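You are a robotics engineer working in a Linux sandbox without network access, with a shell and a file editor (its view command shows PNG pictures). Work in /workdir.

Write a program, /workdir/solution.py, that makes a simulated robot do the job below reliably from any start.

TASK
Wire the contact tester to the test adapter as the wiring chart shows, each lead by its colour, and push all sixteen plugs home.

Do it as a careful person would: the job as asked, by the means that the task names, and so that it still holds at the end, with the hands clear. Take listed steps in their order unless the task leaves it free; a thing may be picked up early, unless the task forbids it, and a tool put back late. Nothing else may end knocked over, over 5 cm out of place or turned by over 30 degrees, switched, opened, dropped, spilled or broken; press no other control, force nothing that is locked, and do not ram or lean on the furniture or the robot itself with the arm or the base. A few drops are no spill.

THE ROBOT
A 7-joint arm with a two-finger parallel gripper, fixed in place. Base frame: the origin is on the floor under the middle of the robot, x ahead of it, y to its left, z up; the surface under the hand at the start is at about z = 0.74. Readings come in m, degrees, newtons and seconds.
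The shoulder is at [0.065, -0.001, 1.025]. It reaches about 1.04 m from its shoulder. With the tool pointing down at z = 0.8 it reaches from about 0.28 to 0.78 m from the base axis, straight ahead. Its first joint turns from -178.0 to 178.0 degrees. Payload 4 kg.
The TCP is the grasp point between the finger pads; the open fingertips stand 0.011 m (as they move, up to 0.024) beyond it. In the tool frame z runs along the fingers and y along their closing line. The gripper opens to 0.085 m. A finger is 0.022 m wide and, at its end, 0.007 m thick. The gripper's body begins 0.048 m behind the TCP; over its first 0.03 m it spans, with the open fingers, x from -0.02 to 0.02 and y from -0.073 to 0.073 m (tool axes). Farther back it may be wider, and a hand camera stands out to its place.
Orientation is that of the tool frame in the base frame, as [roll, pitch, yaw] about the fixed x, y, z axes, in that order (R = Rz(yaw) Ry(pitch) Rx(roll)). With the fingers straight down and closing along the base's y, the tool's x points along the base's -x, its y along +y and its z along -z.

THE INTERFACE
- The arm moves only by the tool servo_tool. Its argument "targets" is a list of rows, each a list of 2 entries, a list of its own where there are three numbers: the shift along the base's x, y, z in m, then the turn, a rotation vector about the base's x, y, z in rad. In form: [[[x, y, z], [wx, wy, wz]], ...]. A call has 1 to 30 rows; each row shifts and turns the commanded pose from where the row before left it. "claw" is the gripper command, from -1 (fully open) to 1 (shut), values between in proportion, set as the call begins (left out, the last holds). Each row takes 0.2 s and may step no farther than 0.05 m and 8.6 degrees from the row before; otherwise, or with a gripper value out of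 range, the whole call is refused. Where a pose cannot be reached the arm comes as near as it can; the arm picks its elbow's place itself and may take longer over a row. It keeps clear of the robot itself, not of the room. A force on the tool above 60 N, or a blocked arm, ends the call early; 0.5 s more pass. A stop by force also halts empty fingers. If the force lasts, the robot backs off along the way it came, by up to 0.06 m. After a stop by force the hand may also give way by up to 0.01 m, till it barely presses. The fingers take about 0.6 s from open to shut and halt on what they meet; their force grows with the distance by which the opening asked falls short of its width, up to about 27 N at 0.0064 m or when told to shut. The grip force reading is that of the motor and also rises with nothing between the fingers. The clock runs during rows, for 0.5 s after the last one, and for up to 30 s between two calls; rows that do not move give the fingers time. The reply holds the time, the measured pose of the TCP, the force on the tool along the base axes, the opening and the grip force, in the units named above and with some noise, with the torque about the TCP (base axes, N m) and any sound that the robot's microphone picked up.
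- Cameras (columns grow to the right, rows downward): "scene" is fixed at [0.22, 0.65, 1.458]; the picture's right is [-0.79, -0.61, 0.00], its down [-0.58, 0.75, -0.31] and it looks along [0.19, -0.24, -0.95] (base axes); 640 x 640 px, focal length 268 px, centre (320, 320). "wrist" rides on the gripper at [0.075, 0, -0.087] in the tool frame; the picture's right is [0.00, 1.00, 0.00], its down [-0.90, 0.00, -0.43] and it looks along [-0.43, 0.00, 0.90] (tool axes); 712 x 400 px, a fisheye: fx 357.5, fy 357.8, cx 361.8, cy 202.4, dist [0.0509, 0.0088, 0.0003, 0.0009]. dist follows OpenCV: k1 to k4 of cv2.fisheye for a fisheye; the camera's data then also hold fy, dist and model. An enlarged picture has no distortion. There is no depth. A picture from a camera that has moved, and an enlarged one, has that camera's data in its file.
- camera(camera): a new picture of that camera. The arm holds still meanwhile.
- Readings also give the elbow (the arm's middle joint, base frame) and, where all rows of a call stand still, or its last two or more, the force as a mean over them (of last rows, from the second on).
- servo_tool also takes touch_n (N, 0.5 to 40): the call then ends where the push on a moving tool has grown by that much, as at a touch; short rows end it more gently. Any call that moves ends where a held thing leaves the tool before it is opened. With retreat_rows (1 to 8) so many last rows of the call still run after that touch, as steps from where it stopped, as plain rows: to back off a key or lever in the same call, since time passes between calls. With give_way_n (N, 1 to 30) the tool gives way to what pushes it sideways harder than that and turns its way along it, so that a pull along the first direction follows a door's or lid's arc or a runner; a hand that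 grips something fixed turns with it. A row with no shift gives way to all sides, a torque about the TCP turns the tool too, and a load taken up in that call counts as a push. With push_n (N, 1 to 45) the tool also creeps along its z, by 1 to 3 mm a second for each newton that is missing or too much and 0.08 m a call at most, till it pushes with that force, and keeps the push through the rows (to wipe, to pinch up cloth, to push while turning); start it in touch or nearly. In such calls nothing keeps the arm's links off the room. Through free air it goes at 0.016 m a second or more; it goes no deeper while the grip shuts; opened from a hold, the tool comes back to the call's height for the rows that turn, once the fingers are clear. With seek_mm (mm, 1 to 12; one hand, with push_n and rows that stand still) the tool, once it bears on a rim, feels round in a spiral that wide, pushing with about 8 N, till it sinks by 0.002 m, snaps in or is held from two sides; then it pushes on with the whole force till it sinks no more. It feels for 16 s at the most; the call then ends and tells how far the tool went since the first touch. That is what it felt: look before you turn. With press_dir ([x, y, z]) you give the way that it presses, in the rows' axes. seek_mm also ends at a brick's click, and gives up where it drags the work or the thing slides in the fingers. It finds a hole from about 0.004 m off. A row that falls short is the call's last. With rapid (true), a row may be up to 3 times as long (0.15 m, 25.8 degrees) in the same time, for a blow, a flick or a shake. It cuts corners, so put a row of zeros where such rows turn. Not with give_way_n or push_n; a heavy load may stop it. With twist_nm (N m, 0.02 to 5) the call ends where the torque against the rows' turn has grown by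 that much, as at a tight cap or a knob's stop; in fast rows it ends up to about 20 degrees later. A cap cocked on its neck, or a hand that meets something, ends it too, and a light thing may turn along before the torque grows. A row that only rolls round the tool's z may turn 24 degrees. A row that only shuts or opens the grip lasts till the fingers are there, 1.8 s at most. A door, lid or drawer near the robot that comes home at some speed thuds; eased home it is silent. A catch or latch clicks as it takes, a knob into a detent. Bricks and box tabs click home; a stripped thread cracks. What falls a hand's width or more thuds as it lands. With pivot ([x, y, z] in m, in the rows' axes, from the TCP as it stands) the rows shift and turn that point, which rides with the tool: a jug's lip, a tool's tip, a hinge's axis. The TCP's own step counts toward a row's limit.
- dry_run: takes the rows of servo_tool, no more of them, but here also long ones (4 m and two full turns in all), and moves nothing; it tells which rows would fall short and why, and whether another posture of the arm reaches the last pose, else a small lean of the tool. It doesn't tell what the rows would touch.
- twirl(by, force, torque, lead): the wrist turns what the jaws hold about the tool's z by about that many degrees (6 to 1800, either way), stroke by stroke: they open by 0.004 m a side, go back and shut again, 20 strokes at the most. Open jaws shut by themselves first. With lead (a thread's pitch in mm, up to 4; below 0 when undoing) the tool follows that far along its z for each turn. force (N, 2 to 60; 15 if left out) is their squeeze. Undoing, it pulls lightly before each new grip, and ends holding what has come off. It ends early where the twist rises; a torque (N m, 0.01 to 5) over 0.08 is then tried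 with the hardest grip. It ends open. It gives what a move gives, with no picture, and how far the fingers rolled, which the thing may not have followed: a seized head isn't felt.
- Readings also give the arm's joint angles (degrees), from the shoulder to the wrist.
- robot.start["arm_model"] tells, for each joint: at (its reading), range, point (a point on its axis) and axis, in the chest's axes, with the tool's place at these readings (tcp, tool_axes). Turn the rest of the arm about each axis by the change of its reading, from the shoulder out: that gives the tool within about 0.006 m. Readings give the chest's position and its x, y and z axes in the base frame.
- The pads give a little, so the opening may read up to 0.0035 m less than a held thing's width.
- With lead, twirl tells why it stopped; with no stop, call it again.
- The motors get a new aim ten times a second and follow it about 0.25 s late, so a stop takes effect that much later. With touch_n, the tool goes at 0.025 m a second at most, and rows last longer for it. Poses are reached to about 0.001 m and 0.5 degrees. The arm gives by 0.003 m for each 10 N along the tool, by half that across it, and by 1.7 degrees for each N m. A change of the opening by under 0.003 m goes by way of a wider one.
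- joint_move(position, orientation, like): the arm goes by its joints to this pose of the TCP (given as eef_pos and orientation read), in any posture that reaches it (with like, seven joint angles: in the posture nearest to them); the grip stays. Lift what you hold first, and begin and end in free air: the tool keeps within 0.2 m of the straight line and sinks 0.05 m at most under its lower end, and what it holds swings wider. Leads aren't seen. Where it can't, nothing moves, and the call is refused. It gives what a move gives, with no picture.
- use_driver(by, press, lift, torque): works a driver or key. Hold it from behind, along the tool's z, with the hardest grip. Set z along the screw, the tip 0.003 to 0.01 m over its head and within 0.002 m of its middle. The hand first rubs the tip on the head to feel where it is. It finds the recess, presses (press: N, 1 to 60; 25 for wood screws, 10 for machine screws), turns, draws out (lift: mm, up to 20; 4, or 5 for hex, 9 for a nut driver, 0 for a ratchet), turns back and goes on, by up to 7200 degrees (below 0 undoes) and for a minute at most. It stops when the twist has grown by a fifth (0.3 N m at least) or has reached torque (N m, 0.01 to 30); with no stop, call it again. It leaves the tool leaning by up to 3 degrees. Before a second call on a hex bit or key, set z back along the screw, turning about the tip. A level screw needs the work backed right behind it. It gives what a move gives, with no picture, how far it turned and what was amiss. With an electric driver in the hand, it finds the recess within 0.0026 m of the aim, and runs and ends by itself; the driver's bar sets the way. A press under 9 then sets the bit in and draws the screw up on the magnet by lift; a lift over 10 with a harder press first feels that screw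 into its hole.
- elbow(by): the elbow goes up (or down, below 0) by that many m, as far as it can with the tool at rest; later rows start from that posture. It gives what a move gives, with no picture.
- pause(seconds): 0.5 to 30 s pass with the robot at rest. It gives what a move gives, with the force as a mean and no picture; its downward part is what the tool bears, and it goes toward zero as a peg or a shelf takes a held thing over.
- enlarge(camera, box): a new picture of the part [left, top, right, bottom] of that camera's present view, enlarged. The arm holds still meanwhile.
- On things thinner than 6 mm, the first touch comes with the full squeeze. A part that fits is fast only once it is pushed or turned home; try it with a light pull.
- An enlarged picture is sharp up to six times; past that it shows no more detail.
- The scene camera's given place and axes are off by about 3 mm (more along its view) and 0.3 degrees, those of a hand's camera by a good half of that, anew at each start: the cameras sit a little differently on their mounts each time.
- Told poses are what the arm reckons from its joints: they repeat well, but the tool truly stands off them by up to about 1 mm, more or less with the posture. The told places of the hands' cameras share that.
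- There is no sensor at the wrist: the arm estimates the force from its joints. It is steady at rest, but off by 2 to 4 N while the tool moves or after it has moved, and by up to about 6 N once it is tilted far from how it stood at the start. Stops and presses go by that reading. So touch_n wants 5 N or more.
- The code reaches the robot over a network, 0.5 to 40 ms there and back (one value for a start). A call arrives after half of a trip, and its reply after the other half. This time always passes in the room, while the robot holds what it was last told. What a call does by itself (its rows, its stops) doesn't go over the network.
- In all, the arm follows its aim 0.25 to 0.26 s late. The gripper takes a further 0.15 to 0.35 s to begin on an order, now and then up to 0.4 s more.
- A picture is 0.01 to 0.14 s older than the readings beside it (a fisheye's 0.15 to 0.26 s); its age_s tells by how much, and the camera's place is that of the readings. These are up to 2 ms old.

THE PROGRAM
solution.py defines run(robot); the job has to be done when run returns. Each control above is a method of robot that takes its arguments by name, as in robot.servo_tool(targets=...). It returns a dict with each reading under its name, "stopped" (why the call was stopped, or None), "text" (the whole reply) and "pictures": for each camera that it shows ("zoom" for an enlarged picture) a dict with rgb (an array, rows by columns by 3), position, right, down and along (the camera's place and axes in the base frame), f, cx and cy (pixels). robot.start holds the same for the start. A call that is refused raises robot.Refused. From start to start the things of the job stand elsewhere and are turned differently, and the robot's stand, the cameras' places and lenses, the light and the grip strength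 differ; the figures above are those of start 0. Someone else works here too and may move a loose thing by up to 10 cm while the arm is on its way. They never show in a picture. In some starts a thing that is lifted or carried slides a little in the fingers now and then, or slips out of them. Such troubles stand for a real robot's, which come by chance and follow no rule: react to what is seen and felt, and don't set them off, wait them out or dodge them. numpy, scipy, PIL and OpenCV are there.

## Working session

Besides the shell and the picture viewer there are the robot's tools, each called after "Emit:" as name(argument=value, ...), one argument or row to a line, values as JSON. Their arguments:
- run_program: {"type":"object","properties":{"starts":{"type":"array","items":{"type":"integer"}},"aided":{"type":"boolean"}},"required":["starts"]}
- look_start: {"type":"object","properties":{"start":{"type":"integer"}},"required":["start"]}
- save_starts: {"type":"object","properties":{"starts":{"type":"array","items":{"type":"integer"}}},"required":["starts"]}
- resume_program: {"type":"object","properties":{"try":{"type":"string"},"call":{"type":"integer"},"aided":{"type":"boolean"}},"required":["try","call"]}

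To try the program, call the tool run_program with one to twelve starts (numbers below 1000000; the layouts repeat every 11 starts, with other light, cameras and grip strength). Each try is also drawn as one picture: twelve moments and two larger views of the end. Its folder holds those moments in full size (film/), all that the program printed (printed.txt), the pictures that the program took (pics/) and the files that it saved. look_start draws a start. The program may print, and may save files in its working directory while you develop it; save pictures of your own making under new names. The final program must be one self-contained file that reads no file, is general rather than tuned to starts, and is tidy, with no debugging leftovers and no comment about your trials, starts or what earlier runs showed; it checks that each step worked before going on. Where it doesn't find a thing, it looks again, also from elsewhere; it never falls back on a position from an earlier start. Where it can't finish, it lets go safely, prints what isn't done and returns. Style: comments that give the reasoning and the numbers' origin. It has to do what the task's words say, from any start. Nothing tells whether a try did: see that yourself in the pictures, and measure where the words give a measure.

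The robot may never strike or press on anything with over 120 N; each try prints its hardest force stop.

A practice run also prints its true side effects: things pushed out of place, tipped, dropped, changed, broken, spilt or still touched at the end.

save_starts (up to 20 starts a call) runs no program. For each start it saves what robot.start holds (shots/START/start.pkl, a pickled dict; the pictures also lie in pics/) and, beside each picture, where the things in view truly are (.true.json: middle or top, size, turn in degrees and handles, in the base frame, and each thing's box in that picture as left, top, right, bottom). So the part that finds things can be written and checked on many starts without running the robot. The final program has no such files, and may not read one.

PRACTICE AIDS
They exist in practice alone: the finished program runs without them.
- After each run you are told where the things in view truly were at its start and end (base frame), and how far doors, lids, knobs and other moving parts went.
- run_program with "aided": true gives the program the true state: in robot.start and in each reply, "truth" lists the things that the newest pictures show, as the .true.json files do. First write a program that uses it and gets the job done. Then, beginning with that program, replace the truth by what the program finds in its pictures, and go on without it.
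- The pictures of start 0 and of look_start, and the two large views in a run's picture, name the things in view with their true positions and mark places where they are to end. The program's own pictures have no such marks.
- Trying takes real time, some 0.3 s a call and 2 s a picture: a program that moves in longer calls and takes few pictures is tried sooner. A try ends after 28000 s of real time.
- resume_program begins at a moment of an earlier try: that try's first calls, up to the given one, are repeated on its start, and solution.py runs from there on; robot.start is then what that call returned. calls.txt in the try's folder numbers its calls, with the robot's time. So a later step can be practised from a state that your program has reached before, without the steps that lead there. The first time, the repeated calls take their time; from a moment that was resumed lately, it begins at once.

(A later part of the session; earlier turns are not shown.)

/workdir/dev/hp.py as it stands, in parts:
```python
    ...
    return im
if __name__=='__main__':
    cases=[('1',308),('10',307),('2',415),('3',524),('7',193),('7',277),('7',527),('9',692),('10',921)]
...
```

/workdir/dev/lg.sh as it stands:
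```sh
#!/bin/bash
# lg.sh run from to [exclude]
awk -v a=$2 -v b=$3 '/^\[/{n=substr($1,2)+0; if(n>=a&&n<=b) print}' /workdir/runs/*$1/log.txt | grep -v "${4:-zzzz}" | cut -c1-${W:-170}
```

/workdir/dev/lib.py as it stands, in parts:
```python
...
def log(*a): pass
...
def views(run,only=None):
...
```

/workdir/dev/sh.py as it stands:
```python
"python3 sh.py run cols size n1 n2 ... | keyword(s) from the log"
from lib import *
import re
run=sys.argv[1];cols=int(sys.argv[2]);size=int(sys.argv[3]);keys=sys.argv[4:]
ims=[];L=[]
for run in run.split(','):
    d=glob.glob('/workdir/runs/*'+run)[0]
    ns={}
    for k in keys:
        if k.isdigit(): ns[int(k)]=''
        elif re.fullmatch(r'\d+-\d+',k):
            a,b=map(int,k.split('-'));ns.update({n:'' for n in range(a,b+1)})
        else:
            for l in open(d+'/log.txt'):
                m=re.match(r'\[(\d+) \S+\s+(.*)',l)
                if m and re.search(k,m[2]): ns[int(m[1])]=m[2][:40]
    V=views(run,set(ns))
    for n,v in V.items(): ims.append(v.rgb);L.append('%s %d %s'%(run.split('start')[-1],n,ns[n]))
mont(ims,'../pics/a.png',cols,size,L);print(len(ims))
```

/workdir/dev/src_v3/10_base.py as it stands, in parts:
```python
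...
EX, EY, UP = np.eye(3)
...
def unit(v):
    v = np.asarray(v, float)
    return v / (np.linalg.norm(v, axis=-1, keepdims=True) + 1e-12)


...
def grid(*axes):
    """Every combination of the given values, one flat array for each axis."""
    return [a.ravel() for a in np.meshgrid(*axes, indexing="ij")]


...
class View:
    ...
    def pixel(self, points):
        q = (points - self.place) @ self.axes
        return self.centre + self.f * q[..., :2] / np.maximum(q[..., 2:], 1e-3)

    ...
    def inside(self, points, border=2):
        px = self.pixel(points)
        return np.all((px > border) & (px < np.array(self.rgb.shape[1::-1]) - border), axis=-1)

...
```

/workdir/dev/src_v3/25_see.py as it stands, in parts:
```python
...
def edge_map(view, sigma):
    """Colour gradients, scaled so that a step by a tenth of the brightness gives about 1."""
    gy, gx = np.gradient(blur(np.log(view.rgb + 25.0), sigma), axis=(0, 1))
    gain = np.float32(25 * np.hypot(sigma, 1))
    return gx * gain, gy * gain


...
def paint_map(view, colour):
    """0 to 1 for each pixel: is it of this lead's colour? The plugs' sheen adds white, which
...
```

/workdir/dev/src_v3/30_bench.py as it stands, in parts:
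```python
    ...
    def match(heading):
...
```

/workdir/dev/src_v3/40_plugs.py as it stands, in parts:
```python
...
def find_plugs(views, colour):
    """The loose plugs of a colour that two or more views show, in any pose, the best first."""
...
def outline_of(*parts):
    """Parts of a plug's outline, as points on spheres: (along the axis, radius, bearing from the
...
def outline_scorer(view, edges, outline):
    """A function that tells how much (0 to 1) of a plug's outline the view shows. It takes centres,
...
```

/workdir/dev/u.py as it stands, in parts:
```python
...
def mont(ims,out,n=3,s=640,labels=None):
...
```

View /workdir/start0/pics/000_scene.png

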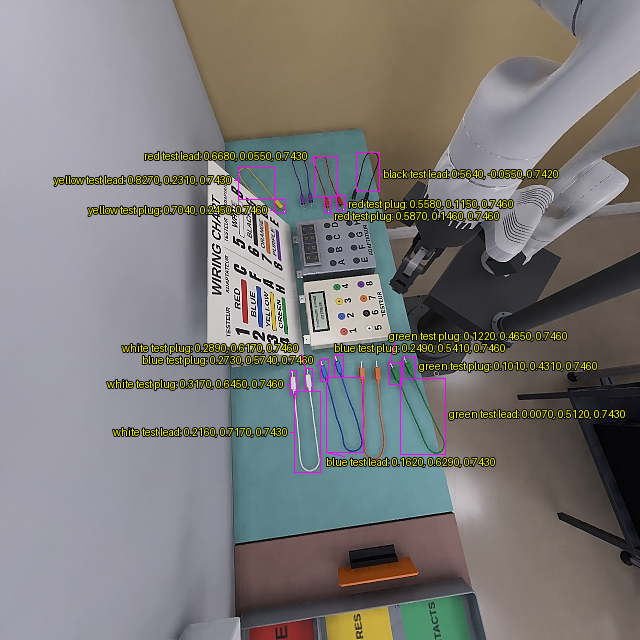

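```bash
cd /workdir; python3 dev/picks.py 017_start4 017_start5 017_start6 017_start9 017_start10 -q | cut -c1-260 | head -120
```

```text
== 017_start10 5197/7153]
142 yellow [404 108 6] h57 .93 | y108 p65 k-28 l10 +2 12/.69 !157 STOP stopped in row 11: the arm was blocked; the commanded p !157 the arm didn't get there (stoppe !158 RESYNC
171 yellow [428 -170 6] h2 .93 | y-170 p65 11/.63 12/.73* !196 rake* g0.0 3
211 blue [-104 23 6] h-6 .76, [-92 62 6] h-11 .76 | y23 p90 27/.68 2/.59 4/.71* !239 rake* g0.0 2
291 green [-119 -145 6] h-15 .90, [-109 -106 6] h-15 .89 | y-145 p90 24/.63 52/.64 1/.64 1/.73** g-0.25 4
335 green [-36 -75 14] h-99 up-12 .82 !335 ROLL
351 green [-43 -78 12] h-92 up-18 .80 !351 ROLL
363 green [-48 -85 6] h-99 .80 !363 FISH !368 unplug !369 pop !369 haul !371 STOP stopped in row 12: the force on the tool passed its lim !371 the arm didn't get there (stoppe !372 STOP stopped in row 9: the arm was blocked (hand on somethin !375 SHORT [-0.005
390 green [-56 -95 6] h-89 .76 !392 the plug is no longer where it w
398 green [-56 -94 6] h-90 .71 !398 ROLL
410 black [461 -109 6] h-157 .90, [473 -145 6] h-159 .89 !414 the plug is no longer where it w
422 black [486 -167 6] h-143 .92, [461 -109 6] h-157 .89 | y-167 p55 k15 !432 STOP stopped in row 1: the held thing left the tool; the com !435 the fingers don't hold the plug'
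443 black [464 -115 6] h-115 .85, [431 -119 6] h-93 .85 !448 something lies under the fingers
454 black [464 -116 6] h-115 .86, [435 -123 6] h-91 .74 !459 something lies under the fingers
464 black [471 -118 6] h-109 .84, [421 -133 6] h-99 .64 !470 something lies under the fingers
476 black [470 -118 6] h-109 .84, [422 -135 6] h-98 .84 | y-135 p-75 !486 STOP stopped in row 5: the held thing left the tool; the com !488 the fingers don't hold the plug'
494 black 
498 black 
502 black 
506 black 
510 black 
516 black  !516 no black plug can be taken
524 black 
528 black 
532 black 
536 black 
540 black 
545 black  !545 no black plug can be taken
552 black 
556 black 
560 black 
564 black 
568 black 
573 black  !573 no black plug can be taken
579 white 
584 white 
588 white 
593 white 
597 white 
603 white  !603 no white plug can be taken
609 white 
613 white 
617 white 
623 white 
628 white [-108 97 10] h123 up-3 .77, [-89 98 13] h101 up-0 .71 | y99 p65 k15 l10 +4 w2.7 !634 the fingers don't hold the plug'
641 white 
646 white 
650 white 
654 white 
658 white 
664 white  !664 no white plug can be taken
670 white 
674 white 
678 white 
684 white 
689 white [-116 95 6] h124 .77, [-95 98 6] h104 .75 !695 something lies under the fingers
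701 white [-104 93 6] h108 .92, [-126 87 6] h135 .92 !706 something lies under the fingers
711 white [-104 93 6] h107 .92, [-126 87 6] h133 .91 | y92 p55 k28 l10 +4 w5.1 !718 the fingers don't hold the plug'
724 white [-118 88 6] h115 .83, [-137 82 6] h136 .74 | y82 p65 k-28 l-20 +4 w3.3 !730 the fingers don't hold the plug'
736 white [-112 92 6] h113 .76
740 white 
744 white 
748 white 
752 white 
758 white  | y92 p65 k15 l10 +4 w2.4 !766 the fingers don't hold the plug'
773 white [-122 90 6] h114 .87, [-142 86 6] h135 .78 !778 something lies under the fingers
784 orange [-110 -10 6] h-10 .93, [-112 -44 6] h-1 .92 !791 STOP stopped in row 1: the force on the tool passed its limi | y-45 p75 !794 STOP stopped in row 8: the held thing left the tool; the com 39/.7 !799 STOP stopped in row 1: the held thing left the tool
836 orange [-61 -6 14] h122 up-18 .82 !838 the plug is no longer where it w
845 orange [-63 -6 18] h114 up-7 .92 | y-6 p65 !855 STOP stopped in row 1: the held thing left the tool; the com !858 the fingers don't hold the plug'
864 orange [-82 -21 15] h103 .80 !869 something lies under the fingers
875 orange [-84 -19 6] h114 .89 | y-20 p75 k15 +2 !885 STOP stopped in row 1: the held thing left the tool; the com 20/.62 !893 the fingers don't hold the plug'
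900 orange [30 16 56] h49 .92 !900 FISH !905 unplug !906 pop !906 haul 20/.74* !927 rake* !938 press [-0 0 2] !g2.25 !943 unplug !944 pop 11/.67* !952 rake* !963 press [-0 -0 2] !g3.25 !968 unplug !969 pop 19/.66* !977 rake** g-0.75 7
997 orange [-121 -20 6] h-168 .92 | y-20 p55 !1005 thud !1007 the fingers don't hold the plug'
1013 orange 
1017 orange [-143 -91 15] h-152 up-9 .87 | y-91 p55 119/.52 !1036 RESYNC !1037 the arm didn't get there (it fel !1038 RESYNC
1047 orange [-137 -42 6] h108 .77 | y-43 p75 w14.1 !1058 STOP stopped in row 7: the held thing left the tool; the com !1060 the fingers don't hold the plug'
1066 red [464 -53 6] h174 .84, [468 -31 6] h-179 .69 !1073 something lies under the fingers
1081 red [469 -30 10 ] h-179 up-4 .87, [467 -54 6] h171 .74 | y-31 p75 k28 l20 +4 w0.0 !1088 the fingers don't hold the plug' !1091 RESYNC
1098 red 
1102 red 
1106 red 
1110 red 
1114 red 
1119 red  !1119 no red plug can be taken
1126 red 
1130 red 
1134 red 
1138 red 
1142 red 
1147 red  !1147 no red plug can be taken
1154 red 
1158 red 
1162 red 
1166 red 
1170 red 
1175 red  !1175 no red plug can be taken
1182 red 
1186 red 
1190 red 
1194 red 
1198 red 
1203 red  !1203 no red plug can be taken
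1210 red 
1214 red 
1218 red 
1222 red 
1226 red 
1231 red  !1231 no red plug can be taken
1238 red 
1242 red 
1246 red 
1250 red 
1254 red  !1258 RESYNC
1260 red  !1260 no red plug can be taken
1267 red 
1271 red 
1275 red 
1279 red 
1283 red 
1288 red  !1288 no red plug can be taken !1315 INSPECT 2 !1319 press [0 0 -18] !1319 no plug stands in socket 2 !1321 INSPECT A !1325 press [0 1 -0] g0.0 !1330 INSPECT F !1334 press [0 0 -18] !1334 no plug stands in socket FTraceback (most recent call last):
  File "/workdir/dev/picks.py", line 32, in <module>
    if not quiet or '!' in line or line.count('*')!=2 or line.count('/')!=2: print(line)
                                                                             ~~~~~^^^^^^
BrokenPipeError: [Errno 32] Broken pipe
```

```bash
cd /workdir; cat dev/tw.py dev/res.py dev/zz.py dev/hq.py; cat runs/017_start0/printed.txt | tail -20
```

```text
"where the twin lies after the first plug is in"
import glob,re,sys
rows={}
for d in sorted(glob.glob('/workdir/runs/%s*'%sys.argv[1])):
    s=d.split('start')[-1]; n={}; wait=None; first=None; stance=None; haul=False; init={}
    for l in open(d+'/log.txt'):
        m=re.match(r'\[(\d+) \S+\s+(.*)',l)
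        if not m: continue
        w=m[2].split()
        if w[0]=='inspect': break
        if len(w)>1 and w[1]=='x' and w[0] not in init: init[w[0]]=re.findall(r'Plug\(\[\s*(\S+)\s+(\S+)',m[2])[:2]
        if w[0]=='close': first=re.findall(r'Plug\(\[\s*(\S+)\s+(\S+)',m[2])[0]
        if w[0]=='stance': stance=w[2]
        if w[0]=='haul': haul=True
        if w[0]=='FISH': n[w[1]]=0
        if w[0]=='RESULT':
            n[w[1]]=n.get(w[1],0)+1
            wait=(w[1],w[2],first,stance,haul) if n[w[1]]==1 else None; haul=False
        if wait and len(w)>1 and w[1]=='x':
            t=re.findall(r'Plug\(\[\s*(\S+)\s+(\S+)\s+(\S+)\s*\] h(\S+) up(\S+)',m[2])
            o=[p for p in init.get(wait[0],[]) if abs(float(p[1])-float(wait[2][1]))>8]
            rows.setdefault(wait[0],[]).append('%3s %s took(%4.0f,%4.0f) left%s st%5.0f %s-> %s'%(s,wait[1],*map(float,wait[2]),'(%4.0f,%4.0f)'%tuple(map(float,o[0])) if o else '?',float(wait[3]),'HAUL' if wait[4] else '    ','(%4.0f,%4.0f,%3.0f) h%4.0f up%.0f'%tuple(map(float,t[0])) if t else None)); last=rows[wait[0]]; wait=None; want=bool(t); continue
        if w[0]=='grasp' and globals().get('want'): last[-1]+='  cost %.1f'%float(w[-1]); want=False
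        elif w[0] in('survey','ROLL','FISH'): want=False
for c,r in rows.items(): print(c); print('\n'.join(r))
"python3 res.py run call exp.py : builds solution.py for resuming that try at that call"
import sys, glob, pickle, re, os, numpy as np
run,call,exp=sys.argv[1],int(sys.argv[2]),sys.argv[3]
d=glob.glob('/workdir/runs/*'+run)[0]; s=int(d.split('start')[-1])
st=pickle.load(open('/workdir/shots/%d/start.pkl'%(s if os.path.exists('/workdir/shots/%d'%s) else s%11),'rb'))
v=pickle.load(open(d+'/views.pkl','rb'))
p,R=v['tool']; mount=(R.T@(v['place']-p), R.T@v['axes'])
plugged={};held=None
for l in open(d+'/log.txt'):
    m=re.match(r'\[(\d+) \S+\s+(.*)',l)
    if not m: continue
    if int(m[1])>call: break
    w=m[2].split()
    if w[0]=='RESULT': plugged[w[2]]=w[1];held=None
    if w[0]=='FISH': fish=w[2]
    if w[0]=='unplug': plugged.pop(globals().get('fish'),None)
    if w[0]=='held':
        x=re.findall(r'-?\d+\.?\d*',m[2]); held=[float(a) for a in x[:4]]
src='''
def resumed(robot):
    r = robot.camera(camera="wrist")
    class W:
        Refused = robot.Refused
        start = dict(robot.start, **{"pictures": r["pictures"], "arm_model": %r, "chest position": %r})
        def __getattr__(s, k): return getattr(robot, k)
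    if "eef_pos" not in W.start: W.start.update({k: v for k, v in robot.pause(seconds=0.5).items() if k != "pictures"})
    job = Job(W()); arm = job.arm
    arm.origin, arm.frame = np.array(%r), np.array(%r)
    arm.mount = np.array(%r), np.array(%r)
    job.chart = {'red': ('1', 'C'), 'blue': ('2', 'F'), 'yellow': ('3', 'A'), 'green': ('4', 'H'), 'white': ('5', 'B'), 'black': ('6', 'G'), 'orange': ('7', 'D'), 'purple': ('8', 'E')}
    job.sides = {c: SIDES[int(c in "yellow purple red black")] for c in job.chart}
    job.worker.plugged = %r
    h = %r
    if h: job.worker.held = Plug(np.array(h[:3]) / 1000, pitched(np.array(h[3])))
    return job, job.worker, arm
'''%(st['arm_model'],st['chest position'],v['origin'].tolist(),v['frame'].tolist(),mount[0].tolist(),mount[1].tolist(),plugged,held)
open('/tmp/ctx.py','w').write(src+open(exp).read())
os.system('/workdir/dev/mk.sh /tmp/ctx.py'); print(plugged,held)
"python3 zz.py run cols size lastN"
from u import *
import glob,sys,os,numpy as np
fs=sorted(glob.glob(glob.glob('/workdir/runs/*'+sys.argv[1]+'*')[0]+'/pics/*_zoom.png'),key=lambda f:int(os.path.basename(f).split('_')[0]))[-int(sys.argv[4]):]
mont([np.array(Image.open(f).convert('RGB')) for f in fs],'../pics/a.png',int(sys.argv[2]),int(sys.argv[3]),[f.split('/')[-1] for f in fs])
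from hp import *
def body(view,pl,sharp=0.00016):
    p,R=view.tool
    edges=edge_map(view,sharp*view.f/norm(p+0.02*R[:,2]-view.place)); sc=outline_scorer(view,edges,outline_of("ends","tail"))
    return [max(sc(p+(q.centre+np.arange(-2,3)[:,None]*0.00015*EY)@R.T,np.tile(q.axis@R.T,(5,1)),r,R[:,1]).max() for r in rolls(view.opening)) for q in pl]
out=[]
for s in '0 1 2 3 7 8 9 10 17'.split():
    run='017_start'+s; H=helds(run); V=views(run,set(H))
    for n,(new,old) in H.items():
        v=V[n]; 
        if v.tool[0][0]<-0.04 or v.tool[0][0]>0.365: continue
        sh=(new.at(PIN_END)-old.at(PIN_END))@[0.85,0,0.52]*1000
        b=body(v,[new,old]); out.append((s,n,round(new.score,2),round(sh,1),round(pitch_of(new)-pitch_of(old)),round(b[0],2),round(b[1],2)))
print('small',np.percentile([o[5]-o[6] for o in out if abs(o[3])<0.7],[1,10,50,90,99]))
for o in sorted(out,key=lambda o:o[5]-o[6]):
    if abs(o[3])>=0.7: print(*o)
green lead: the fingers don't hold the plug's body; looking again
All sixteen plugs are home.
```

```bash
cd /workdir/dev; grep -h "left the tool" ../runs/01[0-7]*/log.txt | wc -l; grep -c "left the tool" ../runs/01[0-7]*/log.txt | grep -v ":0"; W=200 ./lg.sh 017_start10 408 450 survey; python3 sh.py 017_start10 3 420 410 414 425 443 445 788; grep -h -o "as much as was asked.*" ../runs/017_start10/calls.txt | head -2; head -30 ../runs/017_start10/calls.txt | tail -5
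```

```text
18
../runs/015_start3/log.txt:1
../runs/016_start1/log.txt:1
../runs/017_start0/log.txt:1
../runs/017_start1/log.txt:1
../runs/017_start10/log.txt:10
../runs/017_start5/log.txt:1
../runs/017_start7/log.txt:1
../runs/017_start8/log.txt:1
../runs/017_start9/log.txt:1
[410 652/1049] black x [Plug([ 461.2 -109.4    6.5] h-157 up0 s0.90), Plug([ 473.5 -145.4    6.5] h-159 up0 s0.89)]
[410 652/1049]   grasp Plug([ 461.2 -109.4    6.5] h-157 up0 s0.90) pitch 65 skew 15 lean 0 lift 0.0 ease 0.6374 cost 2.2168
[410 652/1049]   grasp Plug([ 473.5 -145.4    6.5] h-159 up0 s0.89) pitch 65 skew 15 lean 0 lift 0.0 ease 0.5472 cost 2.4873
[414 662/1068]   close Plug([ 472.5 -145.4    6.5] h-159 up0 s0.22) 0.0144
[414 662/1068] TROUBLE the plug is no longer where it was seen
[422 675/1095] black x [Plug([ 486.2 -167.4    6.5] h-143 up0 s0.92), Plug([ 461.7 -109.7    6.5] h-157 up0 s0.89)]
[422 675/1095]   grasp Plug([ 486.2 -167.4    6.5] h-143 up0 s0.92) pitch 55 skew 15 lean 0 lift 0.0 ease 0.0685 cost 3.9235
[422 675/1095]   grasp Plug([ 461.7 -109.7    6.5] h-157 up0 s0.89) pitch 65 skew 15 lean 0 lift 0.0 ease 0.6532 cost 2.1694
[422 675/1095] ROUTE tight -0.0025
[426 685/1116]   close Plug([ 486.2 -167.4    6.5] h-143 up0 s0.92) 0.9254
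[426 685/1116]   grasp Plug([ 486.2 -167.4    6.5] h-143 up0 s0.92) pitch 55 skew 15 lean 0 lift 0.0 ease 0.068 cost 3.925
[430 690/1126]   gripped 0.0132 [ 0.0006 -0.0003  0.0003] [2.5094 0.8861 2.6   ] [ -4.8  75.1 -17.9  38.    1.8  99.3 152. ] 21.5
[430 690/1126]   swivel -0.11 0.9022 55.2219
[432 693/1138] STOP stopped in row 1: the held thing left the tool; the commanded pose is now the measured one
[433 697/1149]   swivelled [0.4491 0.191  0.0933] [ 0.9903 -0.4234 -0.5   ] 8.9361 0.0135
[435 700/1157] TROUBLE the fingers don't hold the plug's body
[443 712/1197] black x [Plug([ 464.7 -115.5    6.5] h-115 up0 s0.85), Plug([ 431.3 -119.5    6.5] h-93 up0 s0.85)]
[443 712/1197]   grasp Plug([ 464.7 -115.5    6.5] h-115 up0 s0.85) pitch -75 skew 0 lean 0 lift 0.0 ease 1.0 cost 4.75
[443 712/1198]   grasp Plug([ 431.3 -119.5    6.5] h-93 up0 s0.85) pitch 65 skew -15 lean 0 lift 0.0 ease 0.3304 cost 3.1376
[445 718/1224]   close Plug([ 431.3 -119.2    6.5] h-93 up0 s0.77) 0.6623
[445 718/1224]   grasp Plug([ 431.3 -119.2    6.5] h-93 up0 s0.77) pitch 65 skew -15 lean 0 lift 0.0 ease 0.3487 cost 3.0827
[448 722/1232]   touched 0.0079
[448 722/1232] TROUBLE something lies under the fingers
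4
26 41.5 s servo_tool
27 41.5 s enlarge
28 45.6 s servo_tool
29 48.7 s servo_tool
30 50.3 s elbow
```

View /workdir/pics/a.png

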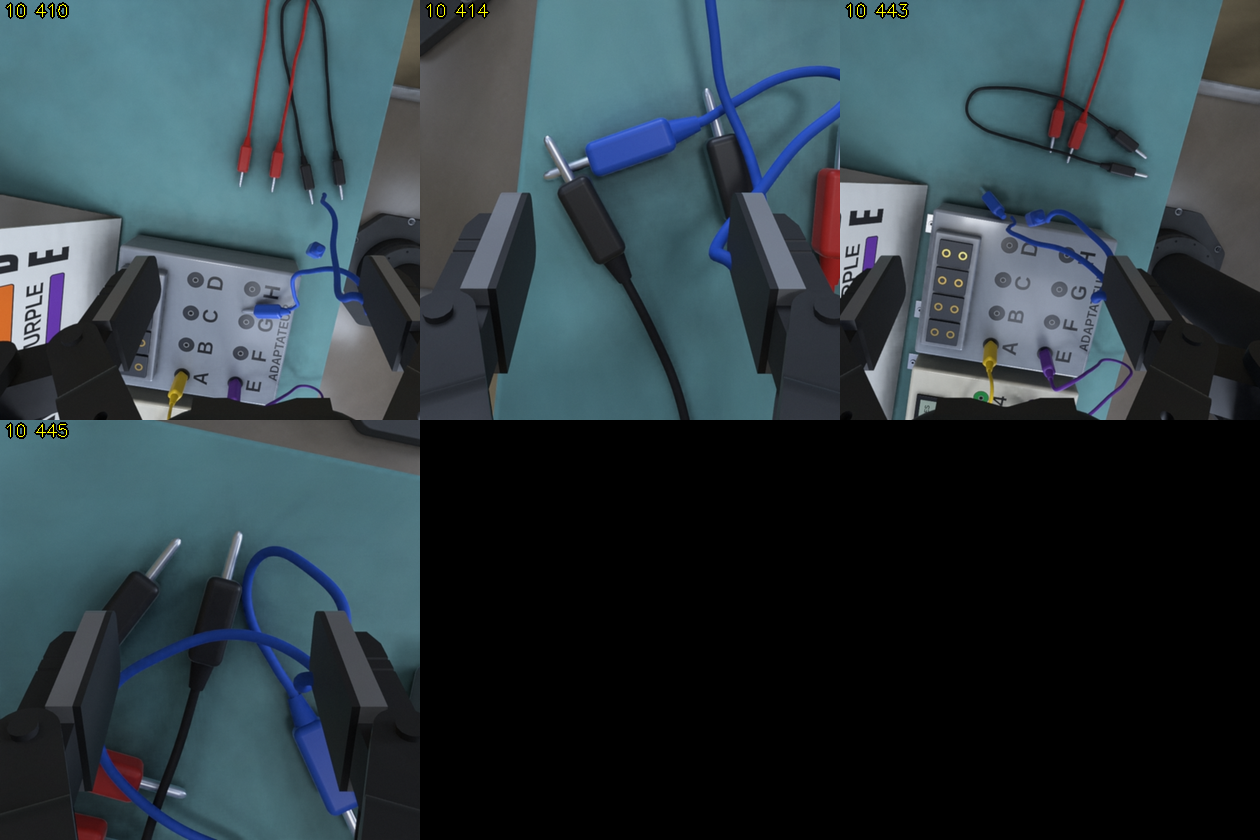

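```bash
cd /workdir/dev; grep -h -o ".\{60\}as much as was asked.\{60\}" ../runs/0*/printed.txt | head -2; grep -h "STOP" ../runs/01*/log.txt | sed 's/.*STOP//; s/row [0-9]*/row N/' | cut -c1-110 | sort | uniq -c
cat > ed.py <<'E'
from lib import *
import re
def edge(vs,pl):
    out=[]
    for v in vs:
        if not v.inside(pl.centre[None],15)[0]: continue
        e=edge_map(v,0.8); r=[]
        for parts in (("pin",),("ends","flanks","tail")):
            sc=outline_scorer(v,e,outline_of(*parts))
            side=unit(np.cross(UP,pl.axis))
            a,b,c=grid([-0.001,0,0.001],np.arange(-3,4)*0.0004,[-0.06,-0.03,0,0.03,0.06])
            r.append(sc(pl.centre+a[:,None]*pl.axis+b[:,None]*side,unit(pl.axis+c[:,None]*side),0,UP+1e-3*EX))
        i=(r[0]+r[1]).argmax(); out.append((r[0][i],r[1][i]))
    return np.mean(out,axis=0)
if __name__=='__main__':
  for run in sys.argv[2:]:
    d=glob.glob('/workdir/runs/*'+run)[0]; L=[]
    for l in open(d+'/log.txt'):
        m=re.match(r'\[(\d+) \S+\s+(%s) x'%sys.argv[1],l)
        if m: L.append((int(m[1]),m[2]))
    L=L[:9]
    V=views(run,{n-k for n,_ in L for k in range(0,5)})
    for n,c in L:
        vs=[V[k] for k in sorted(V) if n-4<=k<=n][-2:]
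        for p in find_plugs(vs,c): print(run[-2:],n,c,p,edge(vs,p).round(2))
E
python3 ed.py black 017_start8 017_start1 017_start3 | cut -c1-100
```

```text
-128. ] stopped in row 19: the force on the tool changed by as much as was asked; the commanded pose now lies on the row's line, as far alon
ot [('stopped in row 19', "the force on the tool changed by as much as was asked; the commanded pose now lies on the row's line, as far alon
      1  stopped in row N: the arm was blocked (hand on something outside); the commanded pose is now the measured one
      8  stopped in row N: the arm was blocked; the commanded pose is now the measured one
      3  stopped in row N: the force on the tool passed its limit at 60 N (the readings are from after the stop); the 
      1  stopped in row N: the force on the tool passed its limit at 63 N (the readings are from after the stop); the 
     18  stopped in row N: the held thing left the tool; the commanded pose is now the measured one
t8 386 black Plug([ 417.5 -162.1    6.5] h172 up0 s0.86) [0.68 0.55]
t8 386 black Plug([ 423.2 -122.6    6.5] h172 up0 s0.85) [0.64 0.57]
t8 386 black Plug([172.7  70.   58.9] h-42 up45 s0.48) [0.36 0.47]
t8 386 black Plug([347.5 134.6  93.8] h-54 up46 s0.47) [0.06 0.22]
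t8 386 black Plug([359.8  58.7  47. ] h84 up-13 s0.40) [0.19 0.31]
t8 423 black Plug([161.1 -17.9  42.5] h102 up-13 s0.61) [0.43 0.49]
t8 423 black Plug([166.  -53.8  47.4] h-91 up-2 s0.51) [0.26 0.4 ]
t8 423 black Plug([360.4  63.1  56.5] h86 up0 s0.46) [0.24 0.4 ]
t8 423 black Plug([175.3  39.5  64.9] h-34 up51 s0.43) [0.26 0.31]
t8 423 black Plug([181.9 -86.6  68.1] h-156 up-42 s0.41) [0.35 0.41]
t8 428 black Plug([159.3  34.4  48.5] h87 up-4 s0.59) [0.1  0.53]
t8 428 black Plug([ 361.9 -110.6   30.2] h-63 up-55 s0.52) [0.44 0.45]
t8 428 black Plug([160.3 -46.7  46.1] h-82 up-7 s0.45) [0.2  0.35]
t8 428 black Plug([182.1 -44.5 109. ] h-83 up-0 s0.44) [0.24 0.26]
t8 428 black Plug([204.4 128.2 106.1] h144 up-80 s0.43) [0.3  0.32]
t8 428 black Plug([166.  -64.9  80.3] h-139 up-51 s0.41) [0.19 0.16]
t8 432 black Plug([130.4 108.9  22.5] h-3 up-1 s0.47) [0.19 0.21]
t8 432 black Plug([ -9.4 145.1 108.2] h-99 up-34 s0.45) [0.01 0.38]
t8 432 black Plug([184.2 107.7  20.5] h-177 up-20 s0.45) [0.23 0.17]
t8 436 black Plug([359.2  55.5  56.5] h87 up0 s0.49) [0.39 0.23]
t8 436 black Plug([338.6  55.2  64.6] h91 up-24 s0.48) [0.26 0.21]
t8 436 black Plug([358.8  48.   43.1] h90 up-28 s0.48) [0.2  0.34]
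t8 440 black Plug([373.9  58.2 118.3] h155 up-59 s0.44) [0.13 0.21]
t8 440 black Plug([337.1  45.4  56.5] h-80 up0 s0.42) [0.13 0.22]
t8 440 black Plug([334.8 110.7  24. ] h-4 up1 s0.41) [0.18 0.25]
t8 486 black Plug([438.6  20.6  12.3] h24 up-21 s0.80) [0.52 0.7 ]
t8 486 black Plug([340.8 153.7  92.8] h-65 up-57 s0.47) [0.52 0.39]
t8 486 black Plug([188.6 -47.   75.7] h-38 up45 s0.46) [0.41 0.36]
t8 486 black Plug([349.1 132.6  96.6] h-54 up45 s0.45) [0.05 0.21]
t8 486 black Plug([336.6  -2.3  72.2] h-32 up55 s0.44) [0.3  0.34]
t8 486 black Plug([163.   75.7  44.1] h122 up-45 s0.43) [0.13 0.41]
t1 416 black Plug([ 453.9 -147.1    6.5] h174 up0 s0.82) [0.69 0.65]
t1 416 black Plug([ 466.3 -117.3    6.5] h172 up0 s0.80) [0.73 0.63]
t1 416 black Plug([190.7 -42.5  78.3] h-95 up-6 s0.53) [0.24 0.51]
t1 416 black Plug([348.3 134.5  94.8] h-54 up45 s0.47) [0.1  0.19]
t1 416 black Plug([160.3  67.9  44.6] h92 up-14 s0.44) [0.46 0.37]
t1 457 black Plug([173.5  42.1  60.8] h139 up-45 s0.66) [0.43 0.6 ]
t1 457 black Plug([172.7 -49.8  56.5] h-96 up0 s0.51) [0.27 0.41]
t1 457 black Plug([340.4 154.7  92.2] h-66 up-57 s0.49) [0.62 0.38]
t1 457 black Plug([200.6 -82.6  89.1] h-155 up-43 s0.47) [0.37 0.42]
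t1 457 black Plug([167.9  71.1  52.4] h-45 up45 s0.45) [0.53 0.51]
t1 457 black Plug([362.  -49.9  56.5] h83 up0 s0.42) [0.17 0.23]
t1 461 black Plug([300.7  36.9 122.5] h1 up-3 s0.46) [0.07 0.36]
t1 461 black Plug([204.3 129.7 103.1] h140 up-80 s0.45) [0.29 0.33]
t1 461 black Plug([215.1  59.1 131.2] h96 up-58 s0.43) [0.38 0.28]
t1 461 black Plug([249.5  56.2 144.6] h147 up-40 s0.42) [0.2  0.26]
t1 461 black Plug([222.5  39.  131.4] h167 up-39 s0.42) [0.18 0.31]
t1 461 black Plug([284.4  40.6 116.4] h120 up-80 s0.41) [0.36 0.34]
t1 461 black Plug([311.7  60.2 130.9] h8 up-9 s0.40) [0.13 0.28]
t1 465 black Plug([164.9 -82.   72.3] h-55 up-39 s0.46) [0.11 0.23]
t1 465 black Plug([134.6 109.8  23.1] h-7 up-0 s0.43) [0.24 0.19]
t1 465 black Plug([186.3 109.6  23. ] h-178 up-11 s0.42) [0.21 0.26]
t1 470 black Plug([444.5 -95.3   6.5] h-78 up0 s0.51) [0.7 0.7]
t1 470 black Plug([359.6 -64.7  49.9] h83 up-9 s0.42) [0.2  0.22]
t1 474 black Plug([329.7 111.2  24.5] h-5 up0 s0.52) [0.19 0.24]
t1 474 black Plug([335.   45.9  56.5] h-85 up0 s0.47) [0.32 0.19]
t1 474 black Plug([359.8 -46.2  36.6] h-86 up-33 s0.40) [0.37 0.14]
t1 490 black Plug([173.3  40.9  61.3] h135 up-43 s0.66) [0.43 0.68]
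t1 490 black Plug([169.6  70.3  54.9] h-41 up38 s0.55) [0.38 0.53]
t1 490 black Plug([444.5 -96.9   6.5] h-79 up0 s0.54) [0.66 0.6 ]
t1 490 black Plug([173.8 -49.7  56.5] h-91 up0 s0.50) [0.28 0.47]
t1 490 black Plug([202.1 -82.   91.1] h-155 up-43 s0.45) [0.38 0.45]
t1 490 black Plug([296.6 -58.7  83.7] h27 up34 s0.42) [0.15 0.32]
t1 494 black Plug([177.8 -68.6 103.1] h-138 up-67 s0.48) [0.31 0.36]
t1 494 black Plug([300.7  37.4 121.5] h1 up-2 s0.46) [0.12 0.34]
t1 494 black Plug([205.6 126.8 108.1] h144 up-81 s0.44) [0.33 0.29]
t1 494 black Plug([292.5  53.1 139.2] h15 up-37 s0.43) [0.25 0.26]
t1 494 black Plug([262.5  56.7 139.6] h45 up-52 s0.43) [0.18 0.17]
t1 494 black Plug([284.6  41.1 115.9] h120 up-80 s0.41) [0.39 0.36]
t3 382 black Plug([ 403.1 -140.3    6.5] h174 up0 s0.85) [0.75 0.65]
t3 382 black Plug([ 407.2 -100.4    6.5] h174 up0 s0.83) [0.8  0.64]
t3 382 black Plug([164.2  70.8  49.3] h121 up-28 s0.66) [0.46 0.55]
t3 420 black Plug([380.8 -80.7   6.5] h-68 up0 s0.83) [0.67 0.42]
t3 420 black Plug([380.7 121.1  44.3] h-88 up-45 s0.46) [0.09 0.2 ]
t3 430 black Plug([394.5 -77.1   6.5] h-67 up0 s0.76) [0.71 0.48]
t3 430 black Plug([163.2  70.1  47.3] h114 up-21 s0.72) [0.42 0.58]
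t3 430 black Plug([348.7 131.3  92.1] h131 up-68 s0.46) [0.63 0.2 ]
t3 430 black Plug([164.  -23.5  49.1] h99 up-2 s0.45) [0.17 0.3 ]
```

```bash
cd /workdir/dev; cat > t.py <<'E'
from lib import *
ims=[];L=[]
for run,n in [('017_start8',423),('017_start1',457)]:
    V=views(run,set(range(n-4,n+1))); vs=[V[k] for k in sorted(V)][-2:]
    for v in vs:
        px=v.pixel(np.array([0.42,-0.09,0.0065])).astype(int); s=np.s_[max(0,px[1]-90):px[1]+90,max(0,px[0]-90):px[0]+90]
        ims.append(v.rgb[s]); m=paint_map(v,'black'); ims.append((np.dstack([m]*3)*255).astype(np.uint8)[s]); L+=[run,'']
mont(ims,'../pics/a.png',4,300,L)
E
python3 t.py
```

```text
(no output)
```

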